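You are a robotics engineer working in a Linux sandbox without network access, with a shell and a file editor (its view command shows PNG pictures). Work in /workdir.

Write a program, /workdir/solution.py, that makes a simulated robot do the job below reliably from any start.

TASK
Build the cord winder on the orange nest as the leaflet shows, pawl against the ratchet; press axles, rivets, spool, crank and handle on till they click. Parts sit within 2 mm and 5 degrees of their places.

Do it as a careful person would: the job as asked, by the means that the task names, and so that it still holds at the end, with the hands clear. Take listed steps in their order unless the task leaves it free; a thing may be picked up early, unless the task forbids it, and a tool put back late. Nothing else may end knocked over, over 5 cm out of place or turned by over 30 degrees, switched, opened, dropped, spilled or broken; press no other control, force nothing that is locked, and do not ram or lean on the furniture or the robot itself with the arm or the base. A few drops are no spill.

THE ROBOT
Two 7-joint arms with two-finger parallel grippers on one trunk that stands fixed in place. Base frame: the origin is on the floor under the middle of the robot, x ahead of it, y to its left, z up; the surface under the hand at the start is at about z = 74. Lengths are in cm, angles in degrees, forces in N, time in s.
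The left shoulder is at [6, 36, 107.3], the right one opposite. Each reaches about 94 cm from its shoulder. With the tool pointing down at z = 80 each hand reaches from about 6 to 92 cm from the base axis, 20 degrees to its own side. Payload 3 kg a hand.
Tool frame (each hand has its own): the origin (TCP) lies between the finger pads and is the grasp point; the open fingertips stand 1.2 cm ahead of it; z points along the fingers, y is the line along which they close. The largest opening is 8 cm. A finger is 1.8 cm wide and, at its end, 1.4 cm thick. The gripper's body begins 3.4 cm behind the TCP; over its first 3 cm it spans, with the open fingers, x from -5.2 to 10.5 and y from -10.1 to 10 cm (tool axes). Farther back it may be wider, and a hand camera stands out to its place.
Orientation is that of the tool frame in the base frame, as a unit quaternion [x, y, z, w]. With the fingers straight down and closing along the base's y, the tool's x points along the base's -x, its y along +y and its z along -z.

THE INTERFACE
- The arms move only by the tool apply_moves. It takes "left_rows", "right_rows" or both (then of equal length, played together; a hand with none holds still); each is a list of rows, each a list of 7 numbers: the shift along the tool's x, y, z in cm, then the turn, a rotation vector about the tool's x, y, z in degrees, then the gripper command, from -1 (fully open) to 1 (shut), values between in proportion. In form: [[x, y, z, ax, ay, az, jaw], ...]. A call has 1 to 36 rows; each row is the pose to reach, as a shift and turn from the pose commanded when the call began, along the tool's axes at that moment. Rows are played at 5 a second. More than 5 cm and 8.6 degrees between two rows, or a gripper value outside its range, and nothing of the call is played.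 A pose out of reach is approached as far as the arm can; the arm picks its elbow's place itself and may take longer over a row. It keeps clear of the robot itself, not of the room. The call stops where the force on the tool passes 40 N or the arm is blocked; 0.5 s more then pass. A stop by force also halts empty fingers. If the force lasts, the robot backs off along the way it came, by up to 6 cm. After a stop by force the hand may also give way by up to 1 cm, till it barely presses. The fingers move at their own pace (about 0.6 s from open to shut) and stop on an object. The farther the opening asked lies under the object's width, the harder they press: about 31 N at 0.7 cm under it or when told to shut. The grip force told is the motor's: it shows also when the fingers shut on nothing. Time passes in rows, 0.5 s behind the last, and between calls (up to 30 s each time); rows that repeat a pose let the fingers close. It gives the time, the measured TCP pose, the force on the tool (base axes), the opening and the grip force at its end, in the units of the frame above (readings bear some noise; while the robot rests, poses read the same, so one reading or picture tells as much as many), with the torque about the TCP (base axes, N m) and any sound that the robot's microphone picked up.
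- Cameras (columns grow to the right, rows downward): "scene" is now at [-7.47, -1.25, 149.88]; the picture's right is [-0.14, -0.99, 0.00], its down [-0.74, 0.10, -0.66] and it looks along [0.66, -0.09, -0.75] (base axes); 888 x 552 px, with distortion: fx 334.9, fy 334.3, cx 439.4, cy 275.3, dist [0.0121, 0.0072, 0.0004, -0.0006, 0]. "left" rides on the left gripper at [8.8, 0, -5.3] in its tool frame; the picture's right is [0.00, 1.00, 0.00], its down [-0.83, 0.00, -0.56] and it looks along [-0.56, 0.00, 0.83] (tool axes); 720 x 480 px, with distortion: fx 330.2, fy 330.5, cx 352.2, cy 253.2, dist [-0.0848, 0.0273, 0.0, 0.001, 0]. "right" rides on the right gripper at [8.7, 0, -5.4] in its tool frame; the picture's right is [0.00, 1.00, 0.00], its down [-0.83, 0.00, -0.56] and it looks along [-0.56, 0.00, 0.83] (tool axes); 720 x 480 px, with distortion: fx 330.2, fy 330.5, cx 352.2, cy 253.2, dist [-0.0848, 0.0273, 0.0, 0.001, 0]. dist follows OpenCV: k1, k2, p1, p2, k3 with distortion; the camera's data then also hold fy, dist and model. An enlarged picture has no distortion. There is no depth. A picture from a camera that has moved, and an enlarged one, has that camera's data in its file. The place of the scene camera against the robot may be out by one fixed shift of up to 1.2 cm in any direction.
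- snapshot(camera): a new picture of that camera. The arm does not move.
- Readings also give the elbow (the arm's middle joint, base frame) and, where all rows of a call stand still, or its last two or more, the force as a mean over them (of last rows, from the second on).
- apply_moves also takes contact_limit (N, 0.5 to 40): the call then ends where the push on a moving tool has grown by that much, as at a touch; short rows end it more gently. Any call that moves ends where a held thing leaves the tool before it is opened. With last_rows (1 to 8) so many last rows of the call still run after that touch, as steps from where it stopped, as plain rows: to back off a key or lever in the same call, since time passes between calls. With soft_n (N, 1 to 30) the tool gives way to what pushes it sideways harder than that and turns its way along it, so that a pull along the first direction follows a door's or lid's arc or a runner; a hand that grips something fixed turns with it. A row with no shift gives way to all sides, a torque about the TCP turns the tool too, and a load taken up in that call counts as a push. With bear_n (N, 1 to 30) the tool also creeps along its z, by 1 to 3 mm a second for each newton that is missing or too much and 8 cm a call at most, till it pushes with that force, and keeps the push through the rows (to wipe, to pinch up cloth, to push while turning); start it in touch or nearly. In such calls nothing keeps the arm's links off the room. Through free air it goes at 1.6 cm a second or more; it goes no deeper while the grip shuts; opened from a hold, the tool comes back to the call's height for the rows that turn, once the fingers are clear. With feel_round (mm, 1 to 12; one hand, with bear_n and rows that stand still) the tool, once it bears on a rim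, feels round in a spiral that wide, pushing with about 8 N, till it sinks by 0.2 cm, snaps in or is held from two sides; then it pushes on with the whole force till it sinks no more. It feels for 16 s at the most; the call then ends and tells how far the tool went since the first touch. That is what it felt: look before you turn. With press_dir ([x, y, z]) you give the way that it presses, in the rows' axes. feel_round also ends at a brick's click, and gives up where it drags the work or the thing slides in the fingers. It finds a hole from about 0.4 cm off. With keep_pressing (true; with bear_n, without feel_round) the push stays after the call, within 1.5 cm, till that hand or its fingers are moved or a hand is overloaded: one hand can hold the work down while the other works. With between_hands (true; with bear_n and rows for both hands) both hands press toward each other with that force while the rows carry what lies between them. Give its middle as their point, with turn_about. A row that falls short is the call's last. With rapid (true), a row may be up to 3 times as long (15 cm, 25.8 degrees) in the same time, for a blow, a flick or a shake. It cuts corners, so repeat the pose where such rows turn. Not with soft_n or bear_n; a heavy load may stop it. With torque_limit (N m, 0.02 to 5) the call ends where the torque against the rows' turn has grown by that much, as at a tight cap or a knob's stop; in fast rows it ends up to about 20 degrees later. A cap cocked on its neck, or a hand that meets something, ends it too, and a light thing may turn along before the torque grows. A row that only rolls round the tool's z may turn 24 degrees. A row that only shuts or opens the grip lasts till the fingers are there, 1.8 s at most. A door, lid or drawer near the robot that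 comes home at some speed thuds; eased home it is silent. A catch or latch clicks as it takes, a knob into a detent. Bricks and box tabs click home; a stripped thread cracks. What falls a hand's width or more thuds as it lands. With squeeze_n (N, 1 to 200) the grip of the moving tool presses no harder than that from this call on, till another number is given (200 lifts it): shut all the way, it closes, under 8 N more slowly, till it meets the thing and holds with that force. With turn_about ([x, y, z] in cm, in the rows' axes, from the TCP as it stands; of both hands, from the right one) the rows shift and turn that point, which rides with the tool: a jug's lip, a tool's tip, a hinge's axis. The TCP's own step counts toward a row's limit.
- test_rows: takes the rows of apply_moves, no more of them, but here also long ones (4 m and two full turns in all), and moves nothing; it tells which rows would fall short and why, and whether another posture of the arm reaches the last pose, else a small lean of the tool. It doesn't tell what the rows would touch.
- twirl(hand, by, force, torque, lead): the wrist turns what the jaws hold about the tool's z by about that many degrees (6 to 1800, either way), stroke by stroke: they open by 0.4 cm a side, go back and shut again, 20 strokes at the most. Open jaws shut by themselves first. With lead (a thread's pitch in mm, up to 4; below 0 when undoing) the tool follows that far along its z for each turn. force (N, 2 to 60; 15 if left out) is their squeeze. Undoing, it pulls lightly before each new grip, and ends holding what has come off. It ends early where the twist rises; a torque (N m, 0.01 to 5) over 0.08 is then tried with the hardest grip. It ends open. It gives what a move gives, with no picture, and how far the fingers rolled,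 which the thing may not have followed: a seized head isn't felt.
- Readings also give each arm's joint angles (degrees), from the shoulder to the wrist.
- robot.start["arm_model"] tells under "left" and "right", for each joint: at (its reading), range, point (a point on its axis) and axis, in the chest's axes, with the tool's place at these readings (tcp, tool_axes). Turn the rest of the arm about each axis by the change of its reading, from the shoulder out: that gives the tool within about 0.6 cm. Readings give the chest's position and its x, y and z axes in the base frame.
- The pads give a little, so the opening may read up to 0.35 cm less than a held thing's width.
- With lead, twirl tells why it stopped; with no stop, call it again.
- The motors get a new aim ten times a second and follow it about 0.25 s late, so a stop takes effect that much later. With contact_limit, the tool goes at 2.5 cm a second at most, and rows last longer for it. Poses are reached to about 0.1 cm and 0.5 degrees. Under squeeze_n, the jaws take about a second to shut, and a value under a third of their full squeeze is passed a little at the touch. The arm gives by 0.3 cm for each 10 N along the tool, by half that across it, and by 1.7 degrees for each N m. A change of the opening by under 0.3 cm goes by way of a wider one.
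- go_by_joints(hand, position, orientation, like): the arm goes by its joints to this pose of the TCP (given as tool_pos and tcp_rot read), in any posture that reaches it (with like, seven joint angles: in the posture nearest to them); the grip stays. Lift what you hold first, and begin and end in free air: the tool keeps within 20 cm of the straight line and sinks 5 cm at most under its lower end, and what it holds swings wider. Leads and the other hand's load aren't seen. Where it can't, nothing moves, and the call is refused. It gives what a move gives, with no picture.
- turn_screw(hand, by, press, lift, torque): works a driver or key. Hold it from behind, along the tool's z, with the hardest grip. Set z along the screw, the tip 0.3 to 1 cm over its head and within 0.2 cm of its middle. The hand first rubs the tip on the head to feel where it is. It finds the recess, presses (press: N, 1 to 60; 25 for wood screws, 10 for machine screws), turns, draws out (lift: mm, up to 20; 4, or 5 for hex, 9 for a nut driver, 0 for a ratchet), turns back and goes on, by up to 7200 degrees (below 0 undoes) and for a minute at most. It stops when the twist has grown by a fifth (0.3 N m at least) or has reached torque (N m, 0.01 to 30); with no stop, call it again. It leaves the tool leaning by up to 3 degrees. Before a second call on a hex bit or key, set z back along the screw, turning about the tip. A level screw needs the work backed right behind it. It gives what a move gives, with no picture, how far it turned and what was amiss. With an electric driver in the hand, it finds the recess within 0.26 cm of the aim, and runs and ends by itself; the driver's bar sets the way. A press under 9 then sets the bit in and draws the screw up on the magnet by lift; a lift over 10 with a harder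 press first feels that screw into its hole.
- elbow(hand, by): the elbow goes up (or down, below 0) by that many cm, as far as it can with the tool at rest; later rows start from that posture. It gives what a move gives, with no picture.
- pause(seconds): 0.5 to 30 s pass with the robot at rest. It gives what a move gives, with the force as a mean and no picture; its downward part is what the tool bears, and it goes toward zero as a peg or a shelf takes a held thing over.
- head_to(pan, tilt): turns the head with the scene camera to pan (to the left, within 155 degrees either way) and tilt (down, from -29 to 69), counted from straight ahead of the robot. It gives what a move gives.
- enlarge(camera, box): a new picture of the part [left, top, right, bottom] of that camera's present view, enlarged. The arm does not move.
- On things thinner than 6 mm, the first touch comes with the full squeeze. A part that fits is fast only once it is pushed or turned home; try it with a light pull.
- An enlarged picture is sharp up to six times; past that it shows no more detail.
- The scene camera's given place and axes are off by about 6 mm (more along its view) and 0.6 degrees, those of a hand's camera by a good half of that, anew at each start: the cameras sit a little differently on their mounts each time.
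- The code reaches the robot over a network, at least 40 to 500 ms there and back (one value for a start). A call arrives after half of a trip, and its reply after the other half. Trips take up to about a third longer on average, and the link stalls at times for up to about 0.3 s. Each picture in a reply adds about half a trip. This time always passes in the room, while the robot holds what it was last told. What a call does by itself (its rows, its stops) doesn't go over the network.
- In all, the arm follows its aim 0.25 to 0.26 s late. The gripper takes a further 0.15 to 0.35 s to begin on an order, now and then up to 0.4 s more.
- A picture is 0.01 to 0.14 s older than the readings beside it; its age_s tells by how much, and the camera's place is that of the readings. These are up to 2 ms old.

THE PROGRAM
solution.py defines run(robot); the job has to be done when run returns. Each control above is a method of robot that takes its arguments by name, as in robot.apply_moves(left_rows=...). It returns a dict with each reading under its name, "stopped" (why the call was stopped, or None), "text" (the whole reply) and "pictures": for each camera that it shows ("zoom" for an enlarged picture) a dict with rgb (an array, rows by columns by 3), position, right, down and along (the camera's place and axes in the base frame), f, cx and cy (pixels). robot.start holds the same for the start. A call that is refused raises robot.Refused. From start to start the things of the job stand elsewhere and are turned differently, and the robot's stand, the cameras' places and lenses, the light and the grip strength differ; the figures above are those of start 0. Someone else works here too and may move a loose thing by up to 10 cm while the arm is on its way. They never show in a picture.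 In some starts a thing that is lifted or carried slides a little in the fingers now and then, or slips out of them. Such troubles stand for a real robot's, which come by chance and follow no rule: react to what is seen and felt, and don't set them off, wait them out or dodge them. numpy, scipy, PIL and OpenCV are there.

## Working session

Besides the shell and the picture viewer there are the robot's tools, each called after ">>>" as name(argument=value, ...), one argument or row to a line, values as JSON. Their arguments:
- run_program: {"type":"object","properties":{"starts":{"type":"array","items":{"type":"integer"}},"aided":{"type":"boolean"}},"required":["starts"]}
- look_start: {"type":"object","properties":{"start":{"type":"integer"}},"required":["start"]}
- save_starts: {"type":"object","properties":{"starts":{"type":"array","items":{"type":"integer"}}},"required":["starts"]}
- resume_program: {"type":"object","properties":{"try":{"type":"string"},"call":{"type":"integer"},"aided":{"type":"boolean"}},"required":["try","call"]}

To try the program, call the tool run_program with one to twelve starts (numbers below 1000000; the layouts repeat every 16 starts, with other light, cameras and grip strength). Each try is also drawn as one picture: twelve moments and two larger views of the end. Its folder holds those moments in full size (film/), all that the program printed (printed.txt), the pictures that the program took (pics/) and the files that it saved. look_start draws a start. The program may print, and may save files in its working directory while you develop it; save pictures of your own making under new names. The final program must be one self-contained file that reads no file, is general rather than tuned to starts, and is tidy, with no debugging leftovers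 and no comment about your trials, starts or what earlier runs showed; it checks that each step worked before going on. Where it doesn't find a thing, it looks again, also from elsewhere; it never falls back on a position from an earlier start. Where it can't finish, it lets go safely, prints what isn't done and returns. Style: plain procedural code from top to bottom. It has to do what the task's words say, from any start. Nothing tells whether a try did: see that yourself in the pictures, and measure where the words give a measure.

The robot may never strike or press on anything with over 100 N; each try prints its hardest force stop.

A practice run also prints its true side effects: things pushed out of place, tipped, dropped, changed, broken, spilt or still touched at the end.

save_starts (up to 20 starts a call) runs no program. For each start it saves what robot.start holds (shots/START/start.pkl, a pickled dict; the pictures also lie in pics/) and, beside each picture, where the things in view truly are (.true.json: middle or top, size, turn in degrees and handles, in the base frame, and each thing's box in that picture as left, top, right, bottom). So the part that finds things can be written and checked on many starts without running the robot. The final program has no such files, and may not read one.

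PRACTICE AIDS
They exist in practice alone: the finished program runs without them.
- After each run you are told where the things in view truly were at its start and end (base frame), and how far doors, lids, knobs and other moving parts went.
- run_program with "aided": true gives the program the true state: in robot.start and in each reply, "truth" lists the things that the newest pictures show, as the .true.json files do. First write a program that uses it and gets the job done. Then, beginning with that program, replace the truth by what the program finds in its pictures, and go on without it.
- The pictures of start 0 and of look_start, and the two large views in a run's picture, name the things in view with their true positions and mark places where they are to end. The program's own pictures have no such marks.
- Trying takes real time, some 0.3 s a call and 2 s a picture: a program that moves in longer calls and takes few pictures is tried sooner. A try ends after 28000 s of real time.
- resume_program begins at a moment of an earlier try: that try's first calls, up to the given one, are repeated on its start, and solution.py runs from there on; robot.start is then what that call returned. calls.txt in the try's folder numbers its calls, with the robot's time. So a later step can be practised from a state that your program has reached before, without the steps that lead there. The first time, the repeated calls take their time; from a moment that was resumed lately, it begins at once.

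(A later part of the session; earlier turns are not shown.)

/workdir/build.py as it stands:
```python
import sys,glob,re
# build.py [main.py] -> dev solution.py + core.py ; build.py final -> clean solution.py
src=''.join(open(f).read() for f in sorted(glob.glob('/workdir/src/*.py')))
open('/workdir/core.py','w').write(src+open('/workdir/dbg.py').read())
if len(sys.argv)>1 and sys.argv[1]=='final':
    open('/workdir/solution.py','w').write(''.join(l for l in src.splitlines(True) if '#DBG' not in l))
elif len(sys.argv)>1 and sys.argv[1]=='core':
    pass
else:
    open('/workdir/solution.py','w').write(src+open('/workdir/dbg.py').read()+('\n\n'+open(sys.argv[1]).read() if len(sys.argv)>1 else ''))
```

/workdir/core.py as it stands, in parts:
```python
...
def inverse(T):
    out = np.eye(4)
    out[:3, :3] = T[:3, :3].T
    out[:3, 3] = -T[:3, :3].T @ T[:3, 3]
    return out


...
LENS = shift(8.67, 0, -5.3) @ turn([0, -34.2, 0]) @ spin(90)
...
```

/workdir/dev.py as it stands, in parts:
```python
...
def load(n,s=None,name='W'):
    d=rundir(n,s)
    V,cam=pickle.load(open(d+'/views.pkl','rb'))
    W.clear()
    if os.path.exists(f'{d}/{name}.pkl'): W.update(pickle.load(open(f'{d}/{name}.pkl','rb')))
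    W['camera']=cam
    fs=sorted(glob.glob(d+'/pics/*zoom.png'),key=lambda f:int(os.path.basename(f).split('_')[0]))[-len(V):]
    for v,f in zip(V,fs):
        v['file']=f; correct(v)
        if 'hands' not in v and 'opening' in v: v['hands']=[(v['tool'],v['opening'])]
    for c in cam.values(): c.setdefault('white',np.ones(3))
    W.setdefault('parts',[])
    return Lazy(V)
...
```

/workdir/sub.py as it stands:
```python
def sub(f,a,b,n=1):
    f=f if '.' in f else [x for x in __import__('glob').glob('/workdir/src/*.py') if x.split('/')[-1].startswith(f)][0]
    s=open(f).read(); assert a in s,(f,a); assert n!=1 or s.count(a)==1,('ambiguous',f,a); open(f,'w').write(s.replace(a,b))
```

```bash
cd /workdir && cat src/50_grips.py
```

```text
# ---------------------------------------------------------------- ways to hold a part

# Where the pads can bear on each part: the place of an upright line, the width there, the line's ends, the yaws.
ANY = range(0, 360, 15)
SECTIONS = {
    "case": [((x, 0), 5.8, 0, 0.95, (0, 180)) for x in (-3, 0, 3)] + [(at, 1.0, 1.2, 3.3, ANY) for at in POSTS],
    "cover": [((x, 0), 5.8, 0, 2.7, (0, 180)) for x in (-6, -3, 0, 3, 6)],
    "axle": [((0, 0), 0.6, 0.9, 3.25, ANY), ((0, 0), 1.1, 0.7, 0.85, ANY)],
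    "rivet": [((0, 0), 1.28, 1.0, 1.75, ANY), ((0, 0), 0.44, 0.1, 1.0, ANY)],
    "blue": [((0, 0), 1.4, 0.6, 3.6, ANY), ((0, 0), 4.76, 0.15, 0.45, ANY)],
    "yellow": [((0, 0), 1.4, 1.3, 3.6, ANY), ((0, 0), 3.56, 0.15, 0.45, ANY)],
    "green": [((0, 0), 4.18, 0.75, 1.25, ANY), ((0, 0), 2.08, 0.05, 0.7, ANY)],
    "pawl": [((0, 0), 1.3, 0, 1.3, ANY)],
    "spacer": [((0, 0), 1.2, 0, 0.8, ANY)],
    "crank": [((0, 0), 2.16, 0, 1.6, ANY), ((0, -1.25), 4.66, 1.1, 1.6, (0, 180)), (CRANK_PIN, 0.56, 1.9, 2.6, ANY)],
    "spool": [((0, 0), 4.4, 0, 2.5, ANY)],
    "handle": [((0, 0), 1.8, 0, 2.2, ANY)],
}
TURN_STEP = {"blue": PITCH["blue"], "green": PITCH["green"], "yellow": 180, "case": 360, "cover": 360, "pawl": 360, "crank": 360}
TOPPLES_AT = {"axle": 0, "rivet": 0, "spacer": 40, "crank": 30, "pawl": 20, "handle": 20, "case": 20, "cover": 20}


def spins(angles):
    return np.array([spin(angle) for angle in angles])


def inside_pad(x, z):
    """How far points lie within the outline of a pad."""
    return 0.45 - np.hypot(np.maximum(abs(x) - 0.45, 0), np.maximum(abs(z - 0.15) - 0.6, 0))


@cache
def grips_of(kind):
    """The ways to hold a part; "G" holds poses of the tool in the frame of the part, one for each yaw."""
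    grips = []
    for at, width, low, high, yaws in SECTIONS[kind]:
        axis, round_it = np.outer(np.linspace(low, high, 20), UP), shift(*at, 0) @ spins(yaws)
        main = np.hypot(*at) < 1 or kind in ("case", "cover") and width > 5
        for lean in range(-180, 180, 15) if SIZE[kind] < 5 else range(-45, 46, 15):
            for depth in (0.75,) if lean % 180 == 0 else (0.3, 0.75, 0.95):
                for height in np.arange(low - 0.9, high + 0.9, 0.1 if lean % 90 == 0 else 0.2):
                    G = tool_frame([0, 0, height], 0, lean) @ shift(0, 0, -depth)
                    x, _, z = apply(inverse(G), axis).T
                    length = np.clip(inside_pad(x, z) / 0.4, 0, 1).mean() * (high - low)
                    if length > min(0.25, 0.8 * (high - low)):
                        cost = 0.5 / min(length, 1.4) + 0.1 * np.hypot(*at) + 0.05 * abs(z.mean() - 0.3) + 0.2 * abs(x.mean())
                        grips.append({"G": round_it @ G, "width": width, "cost": min(cost, 1.8 + cost / 9),
                                      "firm": main and length > 0.3})
    return grips


def fits_hand(kind, grip):
    """For each yaw of a grip, whether only the pads touch the part."""
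    if "fits" not in grip:
        frames = np.linalg.inv(grip["G"][:1] if kind in ROUND else grip["G"])
        x, y, z = apply(frames, SKIN[kind][::1 + len(SKIN[kind]) // 2500]).transpose(2, 0, 1)
        beyond = abs(y) - grip["width"] / 2
        pads = (inside_pad(x, np.maximum(z, 0)) > -0.13) & (beyond > 0.04 + 0.26 * (z < -1)) & (beyond < 3)
        grip["fits"] = np.broadcast_to(~pads.any(1) & (z.min(1) > -3.1), len(grip["G"]))
    return grip["fits"]


def lean_cost(T):
    """The cost of tool poses for leaning; no hand comes in flatter than 50 degrees."""
    return np.where(T[..., 2, 2] < -0.64, (np.degrees(np.arccos(np.clip(-T[..., 2, 2], -1, 1))) / 40) ** 2, np.inf)


def arm_cost(hand, T):
    """The cost of tool poses for a long reach and for a wrist wound far round."""
    spare, roll = np.minimum(reach_left(hand, T), reach_left(hand, shift(0, 0, 5) @ T)), abs(bearings(hand, T)[1] + 45)
    possible = (spare > 0.8) & (roll < 152) & ((T[..., 1, 3] - W["nest"][1, 3]) * SIDE[hand] > -20)
    return np.where(possible, 0.8 / np.maximum(spare, 0.1) + 0.3 * (roll / 150) ** 4, np.inf)


def room_cost(T, openings, room):
    """The cost of a stack of tool poses for leaving the gripper little room."""
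    cost = np.full(len(T), np.inf)
    own = np.vstack([side for opening in openings for side in fingers(FINGER_SKIN, opening)])
    left = np.flatnonzero(headroom(apply(T, BODY_SKIN), room[0.8]) > 0.4)
    left = left[headroom(apply(T[left] @ shift(0, 0, -1.5), own), room[0.1]) > 0.1]
    points = apply(T[left], own)
    for margin, price in ((0.1, 1.5), (0.2, 0.6), (0.4, 0.15), (0.8, 0)):
        over = headroom(points, room[margin])
        cost[left] = np.where(over > 0.08, np.minimum(cost[left], price + np.maximum(0.2 - over, 0) * 3), cost[left])
    return cost


def pick_costs(part, grip, room):
    """For each hand the cost of taking a part up at each yaw of a grip, and the openings on the way in."""
    T = part["pose"] @ grip["G"]
    arms = {hand: arm_cost(hand, T) + lean_cost(T) for hand in SIDE}
    cost, openings = np.full(len(T), np.inf), np.full(len(T), min(grip["width"] + 1.4, 8))
    left = np.flatnonzero((np.minimum(*arms.values()) < np.inf) & (abs(T[:, 2, 1]) < 0.6))
    if len(left):
        cost[left] = room_cost(T[left], (grip["width"], openings[0]), room)
        left = left[cost[left] > 0.4]
        narrow = room_cost(T[left], (grip["width"], grip["width"] + 0.6), room) + 0.4
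        openings[left[narrow < cost[left]]] = grip["width"] + 0.6
        cost[left] = np.minimum(cost[left], narrow)
    if cost.min() < np.inf:
        cost[~fits_hand(part["kind"], grip)] = np.inf
    return {hand: grip["cost"] + cost + arms[hand] for hand in SIDE}, openings


def seat_costs(T, width, room):
    """For each hand the cost of a stack of tool poses in which a part is to be seated."""
    cost = room_cost(T, (width, width + 0.7), room) + 1.5 * lean_cost(T)
    return {hand: cost + arm_cost(hand, T) for hand in SIDE}


def best_over_turns(kind, costs):
    """The costs for the yaws of a grip, where the part may be turned on its seat."""
    if kind == "yellow":
        return np.minimum(costs, np.roll(costs, len(costs) // 2))
    return np.full(len(costs), costs.min()) if kind in ROUND else costs


def promising(part, further):
    """The grips of a part with the least that each can cost, the cheapest first."""
    ranked = [(grip["cost"] + lean_cost(part["pose"] @ grip["G"]).min() + further(grip), grip) for grip in grips_of(part["kind"])]
    return sorted([entry for entry in ranked if entry[0] < np.inf], key=lambda entry: entry[0])


def plan_direct(part, seat, room):
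    """The best way to take a part straight to its seat, or None."""
    best = {"cost": 4.5}
    for least, grip in promising(part, lambda grip: 1.5 * lean_cost(grip["G"][0]) if grip["firm"] else np.inf):
        if least >= best["cost"]:
            break
        picks, openings = pick_costs(part, grip, room)
        if min(costs.min() for costs in picks.values()) < best["cost"]:
            for hand, costs in seat_costs(seat @ grip["G"], grip["width"], room).items():
                costs = picks[hand] + best_over_turns(part["kind"], costs)
                k = costs.argmin()
                if costs[k] < best["cost"] and posture(hand, part["pose"] @ grip["G"][k]) is not None:
                    best = dict(grip, cost=costs[k], hand=hand, G=grip["G"][k], opening=openings[k])
    return best if "hand" in best else None


def free_spot(size, room):
    """The middle of a bare stretch of table that both hands reach."""
    bare = np.uint8(room[0.1][::3, ::3] < W["table"] + 0.05)
    space = cv2.distanceTransform(bare, cv2.DIST_L2, 3) * 0.3
    x, y = 20 + 0.3 * np.arange(bare.shape[0])[:, None], 0.3 * np.arange(bare.shape[1]) - 75
    nest = W["nest"][:3, 3]
    away = np.hypot(x - nest[0] + 14, y - nest[1] / 2)
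    worth = np.minimum(space - size, 4) - 0.06 * away - np.maximum(away - 14, 0) - 9 * (x - size < nest[0] - 30)
    row, column = np.unravel_index(worth.argmax(), worth.shape)
    return np.array([x[row, 0], y[column], W["table"]])


def release_pose(kind, G, width):
    """The cost and the tool pose over the table's origin for letting a part go so that it ends upright, if it can."""
    if kind == "spacer" and G[2, 2] > 0:
        G = turn([180, 0, 0]) @ G
    lean, best = angle_between(G[:3, 2], -UP), (np.inf, G)
    own = np.vstack(fingers(FINGER_SKIN, width + 1))
    for tilt in np.arange(0, lean + 9, 10):
        pose = blend(np.eye(4), swing(G[:3, 2], -UP), tilt / max(lean, 10))
        lowest = apply(pose, np.vstack(SHAPE[kind]))[:, 2].min()
        floor = min(lowest, apply(pose @ G, own)[:, 2].min() - 0.12, apply(pose @ G, BODY_SKIN)[:, 2].min() - 0.5)
        upright = tilt <= TOPPLES_AT.get(kind, 10) and lowest - floor < (0.01 if kind in ("axle", "rivet") else 0.4)
        cost = lean_cost(pose @ G) + min(tilt, 45) / 40 + 4 * (lowest - floor) + 6 * (not upright)
        best = min(best, (cost, shift(-apply(pose, MIDDLE[kind]) * [1, 1, 0] - floor * UP) @ pose @ G), key=lambda entry: entry[0])
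    return best


def release_costs(kind, G, width, room, spot):
    """The tool poses for letting a part go at a spot, and their costs for each hand."""
    cost, T = release_pose(kind, G, width)
    T = shift(spot) @ spins(ANY) @ T
    fits = headroom(apply(T @ inverse(G), SKIN[kind][::9]), room[0.4]) > -0.05
    cost = np.where(fits, cost + room_cost(T, (width + 1,), room), np.inf)
    return T, {hand: cost + arm_cost(hand, T) for hand in SIDE}


def plan_shifting(part, room, bound):
    """The best way to take a part up and to set it down in a free place, or None."""
    kind, best = part["kind"], {"cost": bound}
    spot = free_spot(SIZE[kind], room)
    for least, grip in promising(part, lambda grip: 0):
        if least >= best["cost"]:
            break
        if least + release_pose(kind, grip["G"][0], grip["width"])[0] < best["cost"]:
            picks, openings = pick_costs(part, grip, room)
            for hand, costs in picks.items():
                k = costs.argmin()
                if costs[k] < best["cost"]:
                    cost = costs[k] + release_costs(kind, grip["G"][k], grip["width"], room, spot)[1][hand].min()
                    if cost < best["cost"] and posture(hand, part["pose"] @ grip["G"][k]) is not None:
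                        best = dict(grip, cost=cost, hand=hand, G=grip["G"][k], opening=openings[k])
    return best if "hand" in best else None


# ---------------------------------------------------------------- from one hand to the other

@cache
def side_view_of_gripper():
    """A map of the distance from the gripper in the tool's x-z plane, in cells of 0.5 mm, and its outline."""
    solid = np.zeros((1200, 1200), np.uint8)
    for piece, margin in zip(FINGER + BODY, [0, 0, 0.1] + [0.2] * len(BODY)):
        grown = piece + margin * np.sign(piece - piece.mean(0))
        cv2.fillConvexPoly(solid, cv2.convexHull(np.int32(np.round(grown[:, [0, 2]] * 20 + 600))), 1)
    edge = (cv2.findContours(solid, cv2.RETR_LIST, cv2.CHAIN_APPROX_NONE)[0][0][:, 0] - 600) / 20
    edge = np.vstack([edge[edge[:, 1] > -1][::3], edge[edge[:, 1] <= -1][::14]])
    return cv2.distanceTransform(1 - solid, cv2.DIST_L2, 5) / 20, np.insert(edge, 1, 0, axis=1)


def taking_grips(kind, seat, room):
    """For each hand, the grips in which it could use a part that it is given: costs, tool poses and widths."""
    rows = {hand: [] for hand in SIDE}
    for grip in grips_of(kind):
        if grip["firm"] and grip["G"][0, 2, 2] < -0.85 and grip["cost"] < 1.6 and fits_hand(kind, grip).any():
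            standing = release_pose(kind, grip["G"][0], grip["width"])[0] + 2.5
            for hand, costs in seat_costs(seat @ grip["G"], grip["width"], room).items():
                costs = grip["cost"] + np.minimum(best_over_turns(kind, costs), standing)
                rows[hand] += [(cost, G, grip["width"]) for cost, G, fits in zip(costs, grip["G"], fits_hand(kind, grip)) if fits]
    return {hand: [np.array(column) for column in zip(*rows[hand])] for hand in SIDE}


def second_grip(G, takers, side_view):
    """The cost, tool pose and width of the best grip that leaves room for a gripper at G, with parallel fingers."""
    (costs, poses, widths), (distance, edge) = takers, side_view
    left = np.flatnonzero(abs(poses[:, :3, 1] @ G[:3, 1]) > 0.988)
    gaps = np.full(len(left), np.inf)
    for own, other in ((0, 0), (0, 3), (3, 0)):
        points = apply(shift(0, 0, own) @ inverse(G) @ poses[left] @ shift(0, 0, -other), edge)
        index = np.clip(np.int32(points * 20 + 600.5), 0, 1199)
        gaps = np.minimum(gaps, distance[index[..., 2], index[..., 0]].min(1))
    costs = np.where(gaps > 0.2, costs[left] + 0.3 / np.clip(gaps, 0.1, 0.8), np.inf)
    return (costs.min(), poses[left[costs.argmin()]], widths[left[costs.argmin()]]) if len(left) else (np.inf, G, 0)


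def plan_handover(part, seat, room):
    """The best way to take a part up so that the other hand can take it over, or None."""
    takers, side_view, best = taking_grips(part["kind"], seat, room), side_view_of_gripper(), {"cost": 10}
    floor = min(takers[hand][0].min() for hand in SIDE) + 0.37
    for least, grip in promising(part, lambda grip: floor):
        if least >= best["cost"]:
            break
        picks, openings = pick_costs(part, grip, room)
        for hand, costs in picks.items():
            k = costs.argmin()
            if costs[k] + floor < best["cost"]:
                cost = costs[k] + second_grip(grip["G"][k], takers[OTHER[hand]], side_view)[0]
                if cost < best["cost"] and posture(hand, part["pose"] @ grip["G"][k]) is not None:
                    best = dict(grip, cost=cost, hand=hand, G=grip["G"][k], opening=openings[k])
    return best if "hand" in best else None


def meeting_pose(hand, own, other, spot):
    """The pose of a part in which two hands can hold it in the given grips, each from its own side."""
    apart, best = swing(other[:3, 2] - own[:3, 2], [0, SIDE[hand], 0]), (np.inf, None)
    for angle in range(0, 360, 15):
        pose = turn([0, angle, 0]) @ apart
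        tools = np.array([pose @ own, pose @ other])
        if tools[:, 2, 2].max() < 0.2 and tools[:, 0, 2].min() > -0.2:
            lowest = apply(tools, gripper_skin(4))[..., 2].min()
            pose = shift(max(spot[0], 48), np.clip(spot[1], -8, 8), spot[2] + max(8 - lowest, 12)) @ pose
            joints = [posture(name, pose @ G @ shift(0, 0, -back), 14) for name, G in ((hand, own), (OTHER[hand], other))
                      for back in (0, 7)]
            if all(entry is not None for entry in joints):
                strain = sum(((entry[4] / 90) ** 2 + ((entry[6] + 45) / 120) ** 2) for entry in joints)
                best = min(best, (strain + pose[2, 3] / 5, pose), key=lambda entry: entry[0])
    if best[1] is None:
        raise Trouble("the hands cannot meet")
    return best[1]
```

```bash
cd /workdir && cat src/60_handling.py src/70_assembly.py
```

```text
# ---------------------------------------------------------------- handling parts

def force(hand):
    return np.array(W["reply"].get(hand + "_mean force", W["reply"][hand + "_force"]))


def creep(hand, T, step=0.5, limit=4.0, tries=0):
    """Takes a tool to a pose in short steps that make up for its lag; False where it meets something on the way."""
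    free, lag = force(hand), np.zeros(3)
    for station in line(tool(hand), T, step) + [None] * tries:
        if station is None:
            if np.linalg.norm(tool(hand)[:3, 3] - T[:3, 3]) < 0.05:
                break
            station = T
        if play(hand, [shift(lag) @ station], contact_limit=limit)["stopped"] or np.linalg.norm(force(hand) - free) > limit + 1.5:
            return False
        lag += 0.4 * (station[:3, 3] - tool(hand)[:3, 3])
    return True


def sink(hand, T):
    """Lowers a tool toward a pose, giving way sideways, till it bears on something; tells how much too high it stays."""
    clicks = W["clicks"]
    for _ in range(40):
        push, gap = force(hand), tool(hand)[2, 3] - T[2, 3]
        log("   sink %.2f" % gap, np.round(tool(hand)[:2, 3] - T[:2, 3], 2), push, W["reply"].get("heard", ""))  #DBG
        if push[2] > 4 or W["clicks"] > clicks or gap < -0.5 or tool(hand)[2, 3] - W["aim"][hand][2, 3] > 0.65:
            break
        give = 0.015 * push[:2] * (abs(push[:2]) > 1)
        if play(hand, [shift(*give, -0.2) @ W["aim"][hand]] * 3)["stopped"]:
            break
    return tool(hand)[2, 3] - T[2, 3]


def press(hand, newtons):
    play(hand, [W["aim"][hand]] * 8, bear_n=newtons, press_dir=(-tool(hand)[2, :3]).tolist())
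    log("   press", newtons, np.round(tool(hand)[:3, 3], 2), force(hand), W["reply"].get("heard", ""))  #DBG


def ease(hand):
    """Takes the load off a tool that bears on something."""
    for _ in range(5):
        if np.linalg.norm(force(hand)) < 2.5:
            break
        play(hand, [shift(force(hand) * [0.012, 0.012, 0.035]) @ W["aim"][hand]] * 4)
        W["aim"][hand] = tool(hand)


def let_go(hand, opening):
    """Opens a gripper and draws it back."""
    part = held(hand)
    if part:
        part["pose"] = tool(hand) @ inverse(part["grip"])
        del part["hand"]
    set_jaws(hand, min(opening, 8))
    move(hand, tool(hand) @ shift(0, 0, -3.5), step=0.5)


def holds(hand, width):
    return width - 0.4 < width_of(hand) < width + 0.2


def centred(grip, planned):
    """A grip once the fingers have pushed the part into the middle."""
    return grip @ shift(0, (inverse(grip) @ planned)[1, 3], 0)


def on_nest(part):
    return (abs(apply(inverse(W["nest"]) @ part["pose"], SKIN[part["kind"]])) < [9.5, 4.4, 12]).all(1).any()


def still_there(part, hand):
    """Whether a picture from where the hand is shows a part at its known place."""
    views = fine_patches(part, middle_of(part), [shoot(hand, middle_of(part), SIZE[part["kind"]] + 1)])
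    log("still there", part["kind"], round(agreement(part["kind"], part["pose"], views), 2), round(crispness(part["kind"], part["pose"], views), 2))  #DBG
    return merit(part["kind"], part["pose"], views) > 0.25


def pick(part, plan):
    """Takes a part up as planned; where it does not come, the hand draws back."""
    hand, T = plan["hand"], part["pose"] @ plan["G"]
    log("PICK", part["kind"], hand, "cost", round(plan["cost"], 2), "w", plan["width"], "lean", round(angle_between(T[:3, 2], -UP)), "tip", np.round(apply(plan["G"], [0, 0, TIP]), 2))  #DBG
    park(OTHER[hand], go)
    go(hand, T @ shift(0, 0, -3.5))
    set_jaws(hand, plan["opening"])
    if not on_nest(part) and not still_there(part, hand):
        return
    if creep(hand, T, tries=3):
        set_jaws(hand, 0)
        if holds(hand, plan["width"]):
            grip = centred(inverse(part["pose"]) @ tool(hand), plan["G"])
            part.update(hand=hand, grip=grip, width=plan["width"], firm=plan["firm"], clicked=False, pushed=False)
            ease(hand)
            move(hand, shift(0, 0, 4) @ W["aim"][hand], step=0.7)
            return
    let_go(hand, plan["opening"])


def show(part):
    """Pictures of a held part over the bare table, from both hands."""
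    hand, room, size = part["hand"], relief(), SIZE[part["kind"]]
    yaw = (115 if part["width"] > 3 else 90) * SIDE[hand]
    T = tool_frame([0, 0, 0], -yaw)
    pose = T @ inverse(part["grip"])
    lowest = min(apply(pose, SKIN[part["kind"]])[:, 2].min(), -TIP)
    T = shift(free_spot(4, room) - apply(pose, MIDDLE[part["kind"]]) * [1, 1, 0] + (4 - lowest) * UP) @ T
    T = hover(hand, T, room)
    point = apply(T @ inverse(part["grip"]), MIDDLE[part["kind"]])
    for distance in range(20, 40, 2):
        viewer = viewpoint(point, distance, yaw, 26)
        if gap_between(apply(viewer, gripper_skin(8)), apply(T, bulk(hand))) > 3.5:
            break
    go(OTHER[hand], viewer, room)
    set_jaws(OTHER[hand], 8.0)
    wait()
    return [shoot(camera, point, size + 1.5) for camera in (hand, OTHER[hand])]


def coverage(kind, pose, views):
    """The area of a shape in the pictures that looks like the part, less what does not; steel mirrors anything."""
    insides = [view["like"][paint(np.zeros(view["like"].shape, np.uint8), view, SHAPE[kind], pose, 1) > 0] for view in views]
    return sum(np.maximum(inside, -0.4 if kind == "axle" else -1).sum() for inside in insides) * views[0]["cell"] ** 2


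def pose_in_hand(part, views):
    """The pose of a held part in some pictures, and how well they agree with it."""
    kind, T = part["kind"], views[0]["hands"][0][0]
    taken = T @ inverse(part["grip"])
    sliding = np.c_[T[:3, [0, 2]].T, np.zeros((2, 3))]
    if kind not in ROUND:
        sliding = np.vstack([sliding, np.r_[0, 0, 0, taken[:3, 2]], np.r_[T[:3, 1], 0, 0, 0]])
    swinging = np.vstack([sliding, np.r_[0, 0, 0, T[:3, 1]]]) if SIZE[kind] < 2.2 else np.eye(6)
    rough = patches(kind, apply(taken, MIDDLE[kind]), views, 0.02 + 0.008 * SIZE[kind], but=part)
    poses = [max((T @ shift(x, 0, z + 0.5) @ turn([0, angle, 0]) @ shift(0, 0, -0.5) @ inverse(part["grip"])
                  for x in np.arange(-0.6, 0.7, 0.2) for z in np.arange(-0.2, 1.7, 0.2)), key=lambda pose: coverage(kind, pose, rough))
             for angle in (0, -10, 10, -22, 22, -36, 36, -52, 52, -70, 70, 90)]
    poses = [taken, poses[0]] * 2 + sorted(poses[1:], key=lambda pose: -coverage(kind, pose, rough))[:3]
    freedoms = [sliding] * 2 + [swinging] * 5
    poses = [fit(kind, pose, rough, (0.3, 0.2, 0.2), freedom, True) for pose, freedom in zip(poses, freedoms)]
    fine = fine_patches(part, apply(max(poses, key=lambda pose: coverage(kind, pose, rough)), MIDDLE[kind]), views)
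    poses = [fit(kind, pose, fine, FINE, freedom, True) for pose, freedom in zip(poses, freedoms)]
    areas = np.array([coverage(kind, pose, rough) for pose in poses])
    swung = np.array([angle_between(pose[:3, 2], taken[:3, 2]) for pose in poses])
    x, _, z = np.array([(pose - taken)[:3] @ np.r_[MIDDLE[kind], 1] @ T[:3, :3] for pose in poses]).T
    doubts = np.interp(swung, [0, 0.2, 30], [0, 0.25, 0.3] if kind in SLIM else [0, 0.03, 0.12]) + 0.12 * abs(x) + 0.04 * abs(z) + 0.25 * np.maximum(-z, 0)
    pose = poses[np.argmax(areas / max(areas.max(), 0.5) + [crispness(kind, pose, fine) for pose in poses] - doubts)]
    log("swung", swung.round(1), areas.round(2), np.round([crispness(kind, pose, fine) for pose in poses], 2))  #DBG
    if kind in TOOTHED:
        pose = tooth_phase(kind, pose, fine)
    part["fine"] = fine  #DBG
    return pose, (agreement(kind, pose, fine) + crispness(kind, pose, fine)) / 2


def examine(part):
    """Measures how a part lies in the fingers."""
    hand = part["hand"]
    views = show(part)
    pose, score = pose_in_hand(part, views)
    log_hand(part, pose, score, views)  #DBG
    if score > 0.35:
        part["grip"] = inverse(pose) @ views[0]["hands"][0][0]


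def set_down(part):
    """Stands a held part on a free stretch of the table."""
    hand, room = part["hand"], relief()
    poses, costs = release_costs(part["kind"], part["grip"], part["width"], room, free_spot(SIZE[part["kind"]], room))
    T = poses[costs[hand].argmin()]
    log("SET DOWN", part["kind"], round(costs[hand].min(), 2), np.round(T[:3, 3], 1))  #DBG
    hover(hand, T, room)
    if creep(hand, shift(0, 0, 0.25) @ T, 0.8):
        creep(hand, shift(0, 0, -0.04) @ T, 0.1, 2)
    let_go(hand, part["width"] + 1)


def hand_over(part, seat):
    """Passes a part to the other hand in a grip that suits its seat, and tells whether there is such a grip."""
    hand, taker, room = part["hand"], OTHER[part["hand"]], relief()
    cost, G, width = second_grip(part["grip"], taking_grips(part["kind"], seat, room)[taker], side_view_of_gripper())
    log("HANDOVER", part["kind"], round(cost, 2), width)  #DBG
    if cost == np.inf:
        return False
    pose = meeting_pose(hand, part["grip"], G, free_spot(2, room))
    go(hand, pose @ part["grip"], room)
    wait()
    T = tool(hand) @ inverse(part["grip"]) @ G
    go(taker, T @ shift(0, 0, -7), room)
    set_jaws(taker, width + 1.6)
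    if holds(hand, part["width"]) and creep(taker, T, tries=3):
        set_jaws(taker, 0)
        if holds(taker, width):
            grip = centred(part["grip"] @ inverse(tool(hand)) @ tool(taker), G)
            part.update(hand=taker, grip=grip, width=width, firm=True)
    leaver = OTHER[part["hand"]]
    set_jaws(leaver, max(width, part["width"]) + 1.6)
    move(leaver, tool(leaver) @ shift(0, 0, -7), step=0.7)
    park(leaver, go)
    return True


def fingertips_on(point, yaws, pitch, opening):
    """Sets the fingertips of the better placed hand on a point, and gives that hand and its pose."""
    room = relief()
    poses = np.array([tool_frame(point, yaw, pitch) @ shift(0, 0, -TIP) for yaw in yaws])
    costs = seat_costs(shift(0, 0, 0.4) @ poses, opening, room)
    hand = min(SIDE, key=lambda name: costs[name].min())
    if costs[hand].min() == np.inf:
        raise Trouble("the fingertips find no room")
    T = poses[costs[hand].argmin()]
    hover(hand, T, room)
    set_jaws(hand, opening)
    creep(hand, shift(0, 0, 0.4) @ T, 0.8, tries=2)
    sink(hand, T)
    return hand, T


def drag(part):
    """Pulls the cover away from the leaflet with the fingertips on its top, and tells whether there is room for that."""
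    away, room = -unit(W["board"][:3, 1] * [1, 1, 0]), relief(part)
    points, length = apply(part["pose"], SKIN["cover"]), 0
    while length < 5 and headroom(points + away * (length + 1), room[0.1]) > -0.3:
        length += 0.5
    if length < 1.5:
        return False
    hand, _ = fingertips_on(apply(part["pose"], HEIGHT["cover"] * UP), [wrap(heading(part["pose"]) + 90, 180)], 12, 7.0)
    start = W["aim"][hand]
    play(hand, line(start, shift(away * length) @ start, 0.3), bear_n=5, press_dir=(-start[2, :3]).tolist())
    part["pose"] = shift((tool(hand) - start)[:3, 3] * [1, 1, 0]) @ part["pose"]
    ease(hand)
    move(hand, shift(0, 0, 3) @ W["aim"][hand], step=0.7)
    return True


# ---------------------------------------------------------------- seating a part

# Each step with its seat in the frame of the case, and the height over the seat at which a part meets its hole or shaft.
STEPS = [("case", (0, 0, 0))] + [("axle", (*at, 0.38)) for at in BOSSES] \
    + [(kind, (*BOSSES[k], 1.23)) for kind, k in (("blue", 0), ("yellow", 2), ("pawl", 3), ("green", 1))] \
    + [("spacer", (*BOSSES[k], 2.53)) for k in (1, 3)] + [("cover", (0, 0, 1.0))] + [("rivet", (*at, 2.7)) for at in POSTS] \
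    + [("crank", (*BOSSES[0], 3.85)), ("spool", (*BOSSES[2], 3.85)), ("handle", (BOSSES[0][0], CRANK_PIN[1], 5.45))]
ENTRY = {"case": 0.85, "axle": 0.62, "blue": 2.55, "yellow": 2.55, "green": 2.55, "pawl": 2.55, "spacer": 1.25, "cover": 1.55,
         "rivet": 1.0, "crank": 1.1, "spool": 1.1, "handle": 1.15}
CLICKING = ("axle", "rivet", "crank", "spool", "handle")
PAWL_OUT, PAWL_IN = -9, 1
MESHING_TURNS = {"green": PITCH["green"] * np.array([1, -1, 0.3, 1.3, -0.3, -1.3, 0.5, -0.5, 1.5, -0.7, 0.7]), "pawl": [-3, 3]}


def seating_pose(part, seat):
    """The best tool pose for seating a held part, or None where its grip does not allow it."""
    T = seat @ spins(np.arange(0, 359, TURN_STEP.get(part["kind"], 15))) @ part["grip"]
    costs = seat_costs(shift(0, 0, 0.15) @ T, part["width"], relief())[part["hand"]]
    log("seating", part["kind"], round(costs.min(), 2))  #DBG
    return T[costs.argmin()] if part["firm"] and costs.min() < 5 else None


def threaded(kind, gap):
    """Whether a part that is so much too high has found its hole or shaft."""
    return gap < ENTRY[kind] - min(0.35, ENTRY[kind] / 4)


def press_home(hand, kind, T):
    """Presses harder and harder till a click, or till a part without one is down; tells how much too high it stays."""
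    clicks = W["clicks"]
    for newtons in (16, 23, 30):
        gap = tool(hand)[2, 3] - T[2, 3]
        if W["clicks"] > clicks or (gap < 0.15 and kind not in CLICKING) or (newtons > 16 and not threaded(kind, gap)):
            break
        press(hand, newtons)
    ease(hand)
    return tool(hand)[2, 3] - T[2, 3]


def lower(part, T):
    """Lowers a held part as far as it goes toward its seat, and tells how much too high it stays."""
    hand, kind, clicks = part["hand"], part["kind"], W["clicks"]
    gap = sink(hand, T)
    if kind in CLICKING and W["clicks"] == clicks and gap < ENTRY[kind] + 0.25 or kind in ("case", "cover") and gap < 0.5:
        gap = press_home(hand, kind, T)
    part["clicked"] = W["clicks"] > clicks
    log("LOWER", kind, round(gap, 2), part["clicked"])  #DBG
    return gap


def lower_again(part, T, rise):
    """Lifts a held part a little and lowers it toward another pose."""
    hand = part["hand"]
    above = shift(0, 0, tool(hand)[2, 3] - T[2, 3] + rise) @ T
    move(hand, shift(0, 0, rise) @ tool(hand), above, step=0.5)
    creep(hand, above, tries=2)
    return lower(part, T)


def mount(part, seat, home):
    """Puts a held part on its seat; it stays in the hand where it does not find its hole or shaft."""
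    hand, kind, room = part["hand"], part["kind"], relief()

    def turned(angle, T):
        return seat @ spin(angle) @ inverse(seat) @ T

    T = first = turned(PAWL_OUT * (kind == "pawl"), home)
    hover(hand, shift(0, 0, ENTRY[kind] + 1.2) @ T, room)
    creep(hand, shift(0, 0, ENTRY[kind] + 0.25) @ T, 0.8, tries=3)
    gap = lower(part, T)
    for angle in (0, 180, 60, 240, 120, 300):
        if not part["clicked"] and not threaded(kind, gap) and gap < ENTRY[kind] + 0.25:
            T = shift(apply(spin(angle), [0.18, 0, 0])) @ first
            gap = lower_again(part, T, 0.3)
    if not part["clicked"] and not threaded(kind, gap):
        move(hand, shift(0, 0, 3) @ tool(hand), step=0.5)
        return
    first = shift((tool(hand) - T)[:3, 3] * [1, 1, 0]) @ T
    for angle in MESHING_TURNS.get(kind, []):
        if 0.2 < gap < 0.75 and room_cost(turned(angle, first)[None] + shift(0, 0, 0.15) - np.eye(4), (part["width"],), room) < 2:
            gap = lower_again(part, turned(angle, first), 0.45)
    ease(hand)
    if kind == "pawl":
        angle = heading(inverse(seat) @ tool(hand) @ inverse(part["grip"]))
        play(hand, [turned((PAWL_IN - angle) * min(k / 6, 1), W["aim"][hand]) for k in range(1, 9)])
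    part["felt"] = part["clicked"] if kind in CLICKING else gap < 0.2
    log("MOUNTED", kind, round(gap, 2), part["felt"])  #DBG
    let_go(hand, part["width"] + 0.7)


def push_down(part, seat):
    """Presses on top of a part that sits on its seat but is not home."""
    kind, clicks = part["kind"], W["clicks"]
    height = {"case": 1.0, "crank": 1.6}.get(kind, HEIGHT[kind])
    log("PUSH DOWN", kind)  #DBG
    hand, T = fingertips_on(apply(part["pose"], height * UP), ANY, 0, 0)
    T[2, 3] += seat[2, 3] - part["pose"][2, 3]
    gap = press_home(hand, kind, T) if W["clicks"] == clicks else 0
    part["pose"][2, 3] = seat[2, 3] + gap
    part.update(pushed=True, felt=W["clicks"] > clicks if kind in CLICKING else gap < 0.15)
    move(hand, shift(0, 0, 3) @ tool(hand), step=0.7)


def accept(part, pose, views):
    """Counts a part as seated, keeps the pictures for later comparison, and measures anew where the case is."""
    part["seat"] = inverse(W["case"]) @ pose
    case = next(part for part in W["parts"] if part["kind"] == "case")
    W["before"] = [{key: value for key, value in view.items() if key != "change"} for view in views]
    fine = fine_patches(case, middle_of(case), W["before"])
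    found = fit("case", W["case"], fine, (0.2,) + FINE, FLAT, True)
    log("CASE", np.round((inverse(W["nest"]) @ found)[:3, 3], 3), round(heading(inverse(W["nest"]) @ found), 2), round(merit("case", found, fine), 2), round(crispness("case", found, fine), 2), versus_truth("case", found))  #DBG
    if np.linalg.norm((found - W["nest"])[:2, 3]) < 0.35:
        W["case"] = found
    for part in W["parts"]:
        if "seat" in part:
            part["pose"] = W["case"] @ part["seat"]


def nominal(part, seat):
    """The pose that a part has on a seat; a round one may have any turn."""
    return seat @ spin(heading(inverse(seat) @ part["pose"]) * (part["kind"] in ROUND))


def sits(part, seat, views):
    """Whether the pictures of the nest show a part on its seat."""
    kind, start = part["kind"], nominal(part, seat)
    fine = fine_patches(part, apply(start, MIDDLE[kind]), views)
    pose = fit(kind, start, fine, (0.3, 0.2) + FINE, LEVEL, True)
    part["fine"] = fine; log("SITS", kind, np.round((inverse(start) @ pose)[:3, 3], 2), round(heading(inverse(start) @ pose), 1), "agree %.2f crisp %.2f" % (agreement(kind, pose, fine), crispness(kind, pose, fine)), versus_truth(kind, pose)); record("seat", part, pose, len(views))  #DBG
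    return part.get("felt", False)


# ---------------------------------------------------------------- the job

def loose_parts():
    return [part for part in W["parts"] if "seat" not in part and part["pose"] is not None]


def search_bench():
    """Looks for the parts whose places are not known, in turn on the nest and over the whole bench."""
    W["searches"] += 1
    if "before" in W and W["searches"] % 2:
        find_parts(nest_views())
    else:
        views = survey()
        for part in loose_parts():
            if "before" not in W or not on_nest(part):
                part["pose"] = None
        if "board" not in W:
            set_white(views)
            find_leaflet(views)
            map_ground()
        find_parts(views)
    log("FOUND", " ".join(p["kind"] + (" MISSING" if p["pose"] is None else " %.2f" % p["score"]) for p in W["parts"] if "seat" not in p))  #DBG


def locate(part, views):
    """Measures a loose part, and tells whether it is where it was thought to be."""
    pose, score = measure(part, views)
    log("LOCATE", part["kind"], round(score, 2), np.round(pose[:3, 3], 2), round(tilt_of(pose)), versus_truth(part["kind"], pose)); record("near", part, pose, len(views))  #DBG
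    part.update(pose=pose if score > (0.25 if "change" in views[0] else 0.4) else None, felt=False)
    return part["pose"] is not None


def make_room(part):
    """Pulls out a part that cannot be gripped where it lies, or takes up the nearest other part."""
    if part["kind"] == "cover" and not on_nest(part) and drag(part):
        return
    own = apply(part["pose"], SKIN[part["kind"]])
    gaps = [(gap_between(own, apply(other["pose"], SKIN[other["kind"]])), other) for other in loose_parts() if other is not part]
    for gap, other in sorted(gaps, key=lambda entry: entry[0]):
        if gap < 6 and plan_shifting(other, relief(other), 14) and locate(other, close_views(other)):
            plan = plan_shifting(other, relief(other), 14)
            if plan:
                return pick(other, plan)
    raise Trouble(f"the {part['kind']} cannot be gripped where it lies")


def take_up(part, seat):
    """Takes a part up for a seat or, with none, to set it aside."""
    room = relief(part)
    plan = seat is not None and (plan_direct(part, seat, room) or plan_shifting(part, room, 6) or plan_handover(part, seat, room))
    plan = plan or plan_shifting(part, room, 14)
    if plan:
        pick(part, plan)
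    else:
        make_room(part)


def deliver(part, seat):
    """Brings a held part nearer to a seat or, with none, sets it aside."""
    examine(part)
    home = None if seat is None else seating_pose(part, seat)
    if home is not None and part.setdefault("misses", 0) % 3 < 2:
        part["misses"] += 1
        return mount(part, seat, home)
    part["misses"] = 0
    stands = release_pose(part["kind"], part["grip"], part["width"])[0] < 6
    if seat is None or stands or not hand_over(part, seat):
        set_down(part)


def advance(kind, at):
    """Does the next thing that a step needs, and tells whether the step is done."""
    loose = loose_parts()
    carried = [part for part in loose if "hand" in part]
    wanted = [part for part in loose if part["kind"] == kind]
    lost = sum(part["pose"] is None for part in W["parts"])
    if not carried and (not wanted or lost and W["searches"] < 2):
        search_bench()
        return False
    seat = W["case"] @ shift(at)
    blocking = [part for part in loose if on_nest(part)]
    part = min(carried or blocking or wanted,
               key=lambda part: (not part.get("felt"), part["kind"] == kind, np.linalg.norm(middle_of(part) - seat[:3, 3])))
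    if carried:
        deliver(part, seat if part["kind"] == kind and not any(other is not part for other in blocking) else None)
        return False
    views = nest_views() if blocking and ("before" in W or part.get("felt")) else close_views(part)
    if blocking and part["kind"] == kind and sits(part, seat, views):
        accept(part, nominal(part, seat), views)
        return True
    if locate(part, views):
        offset = (inverse(seat) @ part["pose"])[:3, 3]
        if part["kind"] == kind and np.linalg.norm(offset[:2]) < 0.3 and tilt_of(part["pose"]) < 10 \
                and offset[2] < ENTRY[kind] and not part.get("pushed", True):
            push_down(part, seat)
        else:
            take_up(part, seat if part["kind"] == kind else None)
    return False


def recover():
    """Draws both hands back from whatever they were at."""
    wait()
    for hand in SIDE:
        W["aim"][hand] = tool(hand)
        if gap_between(*(apply(tool(name), gripper_skin(width_of(name))) for name in SIDE)) < 3:
            move(hand, tool(hand) @ shift(0, 0, -5), step=0.7)
    for hand in SIDE:
        if tool(hand)[2, 3] < W["table"] + 14:
            move(hand, shift(0, 0, 5) @ tool(hand), step=0.7)


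def install(kind, at):
    """Carries out one step, with new tries after whatever goes wrong."""
    W["searches"], troubles = 0, []
    for _ in range(45):
        try:
            if troubles and troubles[-1] is not None:
                recover()
            troubles.append(None)
            if advance(kind, at):
                return
        except Exception as trouble:
            log("TROUBLE", repr(trouble), "" if isinstance(trouble, Trouble) else __import__("traceback").format_exc())  #DBG
            troubles.append(trouble)
        if W["searches"] > 7 or sum(trouble is not None for trouble in troubles) > 6:
            break
    raise Trouble(next((str(trouble) for trouble in troubles[::-1] if trouble), f"the {kind} is lost or does not go in"))


def prepare():
    W["nest"] = W["case"] = calibrate(find_nest())
    W["table"] = W["nest"][2, 3] - PLATE
    W["parts"] = [{"kind": kind, "pose": None} for kind in COUNT for _ in range(COUNT[kind])]
```

```bash
cd /workdir && cat ev_survey.py ev_close.py lg.sh sub.py
```

```text
from dev import *
import sys
NAME={'white gear case':'case','clear gear cover':'cover','blue drive gear':'blue','green idler gear':'green','yellow ratchet gear':'yellow','long black pawl':'pawl','brass spacer':'spacer','steel axle':'axle','black push rivet':'rivet'}
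quiet=len(sys.argv)>2
if quiet: core.log=lambda *a:None
for s in map(int,sys.argv[1:]):
    V=survey_data(s); t=time.time(); W['table']=W['nest'][2,3]-PLATE
    W['parts']=[{'kind':k,'pose':None} for k in COUNT for _ in range(COUNT[k])]
    set_white(V); find_leaflet(V); map_ground(); find_parts(V)
    out=[]
    for th in truth(s):
        k=NAME.get(th['name'])
        if not k: continue
        def c(p):
            P=np.vstack(SHAPE[k]); return apply(p['pose'],(P.min(0)+P.max(0))/2)
        ps=[p for p in W['parts'] if p['kind']==k and p['pose'] is not None]
        if not ps: out.append(f'{k} MISSING'); continue
        p=min(ps,key=lambda p:np.linalg.norm(c(p)-th['centre'])); e=np.linalg.norm(c(p)-th['centre'])
        dt=tilt_of(p['pose'])-th['tilt']
        if k=='spacer': dt=min(tilt_of(p['pose']),180-tilt_of(p['pose']))-min(th['tilt'],180-th['tilt'])
        dy=0 if k in ROUND else wrap(heading(p['pose'])-th['yaw'])
        if e>0.3 or abs(dt)>12 or abs(dy)>8 or p['score']<0.6: out.append(f"{k}@{th['centre'][:2]} e{e:.1f} tilt{th['tilt']}{dt:+.0f} yaw{dy:+.0f} s{p['score']:.2f}")
    for p in W['parts']:
        if p['kind'] in('crank','spool','handle'): out.append(p['kind'][:2]+(' MISSING' if p['pose'] is None else f" {tilt_of(p['pose']):.0f} {p['score']:.2f}"))
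    print(s,f'{time.time()-t:.0f}s','; '.join(out),flush=True)
    pickle.dump({k:v for k,v in W.items() if k!='robot'},open(f'pics/W{s}.pkl','wb'))
from dev import *
import sys
NAME={'white gear case':'case','clear gear cover':'cover','blue drive gear':'blue','green idler gear':'green','yellow ratchet gear':'yellow','long black pawl':'pawl','brass spacer':'spacer','steel axle':'axle','black push rivet':'rivet'}
sel=[a for a in sys.argv[1:] if ',' not in a]; ims=[]
L=[]; core.log=lambda *a:L.append(' '.join(map(str,a)))
for a in sys.argv[1:]:
  if ',' not in a: continue
  n,s=a.split(','); V=load(n,s); map_ground(); out=[]
  for p in sorted(W['parts'],key=lambda p:list(COUNT).index(p['kind'])):
    k=p['kind']; del L[:]
    if p['pose'] is None: out.append(k+' MISSING'); continue
    if sel and k not in sel: continue
    if p['seen'][1]-p['seen'][0]<2: out.append(k+' NOVIEW'); continue
    pose,sc=measure(p,V[p['seen'][0]:p['seen'][1]]); P=np.vstack(SHAPE[k]); c=apply(pose,(P.min(0)+P.max(0))/2)
    ths=[t for t in truth(int(s)) if NAME.get(t['name'])==k]; txt=f"{k} s{sc:.2f} t{tilt_of(pose):.0f}"; bad=sc<0.6
    if ths:
        th=min(ths,key=lambda t:np.linalg.norm(c-t['centre'])); e=np.linalg.norm(c-th['centre']); tt=th['tilt'] if k!='spacer' else min(th['tilt'],180-th['tilt'])
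        dy=wrap(heading(pose)-th['yaw'],{'yellow':180,'blue':12,'green':360/26}.get(k,360)) if k in TOOTHED or k not in ROUND else 0
        txt+=f"/{tt} e{e:.2f}"+(f" dy{dy:.1f}" if dy else ''); bad|=e>0.15 or abs(tt-tilt_of(pose))>3 or abs(dy)>1.5
    else: bad|=tilt_of(pose)>0.1
    if bad or sel: out.append(txt+" "+" ".join(x.split(" ",2)[2] for x in L[1:]))
    if bad or sel:
        o=[overlay(v,k,pose,TOOTHED.get(k),size=240) for v in p['fine']]
        while len(o)<3: o.append((o[0][0]*0,o[0][0]*0))
        ims+=[x[0] for x in o]
    if sc>0.4: p['pose']=pose
    del p['fine']
  print(s,'; '.join(out),flush=True)
  pickle.dump({k:v for k,v in W.items() if k not in('robot','ground')},open(f'pics/M{int(s)%16}.pkl','wb'))
if ims: show(ims[:72],9,170,os.environ.get('OUT','a'))
#!/bin/bash
# lg.sh run [pattern-to-exclude]
grep -v "play\|travel\|merits\|swung\|seating\|still there\|ends \|bores${2:+\\|$2}" runs/$1/log.txt | cut -c7-190 | sed 's/  */ /g'
def sub(f,a,b,n=1):
    f=f if '.' in f else [x for x in __import__('glob').glob('/workdir/src/*.py') if x.split('/')[-1].startswith(f)][0]
    s=open(f).read(); assert a in s,(f,a); assert n!=1 or s.count(a)==1,('ambiguous',f,a); open(f,'w').write(s.replace(a,b))
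```

```bash
cd /workdir && python3 - <<'E'
from sub import sub
sub('dev.py',"if 'hands' not in v and 'opening' in v: v['hands']=[(v['tool'],v['opening'])]",
"""if 'hands' not in v and 'opening' in v:
            if 'tool' not in v: v['tool']=v['given']@inverse(LENS); v['tool'][:3,3]=v['tcp']
            v['hands']=[(v['tool'],v['opening'])]""")
E
python3 build.py core; (timeout 550 python3 ev_survey.py 0 1 2 3 4 5 6 7 > /tmp/a.txt 2>&1 &); timeout 550 python3 ev_survey.py 8 9 10 11 12 13 14 15 > /tmp/b.txt 2>&1; sleep 5; cat /tmp/a.txt /tmp/b.txt
```

```text
0 45s sp 0 1.00; ha 0 0.99; cr 89 0.88
1 43s sp 0 1.00; ha 0 0.98; cr 90 0.90
2 43s sp 176 0.90; ha 0 0.94; cr 0 0.95
3 46s sp 0 0.96; ha 0 0.96; cr 0 0.92
4 43s sp 0 0.98; ha 0 0.88; cr 0 0.89
5 44s axle@[71.3, 0.1] e0.2 tilt96-14 yaw+0 s0.61; sp 0 0.99; ha 0 0.99; cr 0 0.92
6 57s case@[72.1, -7.9] e0.1 tilt0+0 yaw-180 s1.01; sp 0 1.00; ha 0 0.94; cr 0 0.81
8 43s sp 0 0.99; ha 0 0.97; cr 0 0.65
9 43s sp 0 0.98; ha 0 0.96; cr 0 0.92
10 42s sp 0 0.99; ha 0 0.96; cr 0 0.94
11 45s sp 0 1.00; ha 0 0.97; cr 0 0.94
12 41s rivet@[85.5, 26.2] e0.2 tilt0+0 yaw+0 s0.50; sp 22 0.93; ha 0 0.97; cr 6 0.60
13 46s spacer@[73.0, 28.5] e0.2 tilt90-90 yaw+0 s0.93; sp 0 0.98; ha 0 0.98; cr 0 0.94
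14 60s sp 0 0.99; ha 0 0.88; cr 27 0.84
15 48s spacer@[53.6, 10.4] e0.2 tilt90-90 yaw+0 s0.88; axle@[85.3, 25.5] e0.2 tilt0+0 yaw+0 s0.42; sp 0 0.99; ha 0 0.96; cr 0 0.91
```

```bash
cd /workdir && cat /tmp/a.txt | tail -2; (OUT=a timeout 560 python3 ev_close.py 16,20 16,24 > /tmp/a.txt 2>&1 &); OUT=b timeout 560 python3 ev_close.py 18,16 18,19 > /tmp/b.txt 2>&1; sleep 10; cat /tmp/a.txt /tmp/b.txt
```

```text
6 57s case@[72.1, -7.9] e0.1 tilt0+0 yaw-180 s1.01; sp 0 1.00; ha 0 0.94; cr 0 0.81
7 54s sp 0 0.95; ha 0 0.97; cr 0 0.91
20 blue s0.75 t16/15 e0.10 dy1.9 [(0, 0.72), (16, 0.81), (16, 0.81), (118, 0.55), (16, 0.8), (16, 0.81)]; rivet s0.01 t0/180 e0.93 [(0, 0.36), (108, 0.31), (107, 0.31), (106, 0.3), (86, 0.23), (176, 0.24)]
24 green s0.63 t0/0 e0.18 dy-0.8 [(0, 0.78), (1, 0.73), (179, 0.61), (5, 0.68), (7, 0.67), (1, 0.72)]; cover s0.83 t0/0 e0.15 dy-0.1 [(0, 0.91)] [np.float64(0.25), np.float64(0.016)]; crank s0.59 t0 [(0, 0.84), (16, 0.64), (81, 0.51), (6, 0.54), (18, 0.4), (35, 0.37)]
16 crank s0.80 t90 [(0, 0.64), (90, 0.89), (90, 0.89), (18, 0.66), (17, 0.68), (90, 0.89)]
19 pawl s0.53 t0/0 e0.10 dy1.2 [(0, 0.71), (3, 0.66), (3, 0.66), (87, 0.55), (86, 0.58), (3, 0.66)]
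```

```bash
cd /workdir && ls -la pics/a.png pics/b.png && cat /tmp/a.txt
```

```text
-rw-r--r-- 1 agent agent 514407 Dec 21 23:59 pics/a.png
-rw-r--r-- 1 agent agent 192916 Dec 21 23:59 pics/b.png
20 blue s0.75 t16/15 e0.10 dy1.9 [(0, 0.72), (16, 0.81), (16, 0.81), (118, 0.55), (16, 0.8), (16, 0.81)]; rivet s0.01 t0/180 e0.93 [(0, 0.36), (108, 0.31), (107, 0.31), (106, 0.3), (86, 0.23), (176, 0.24)]
24 green s0.63 t0/0 e0.18 dy-0.8 [(0, 0.78), (1, 0.73), (179, 0.61), (5, 0.68), (7, 0.67), (1, 0.72)]; cover s0.83 t0/0 e0.15 dy-0.1 [(0, 0.91)] [np.float64(0.25), np.float64(0.016)]; crank s0.59 t0 [(0, 0.84), (16, 0.64), (81, 0.51), (6, 0.54), (18, 0.4), (35, 0.37)]
```

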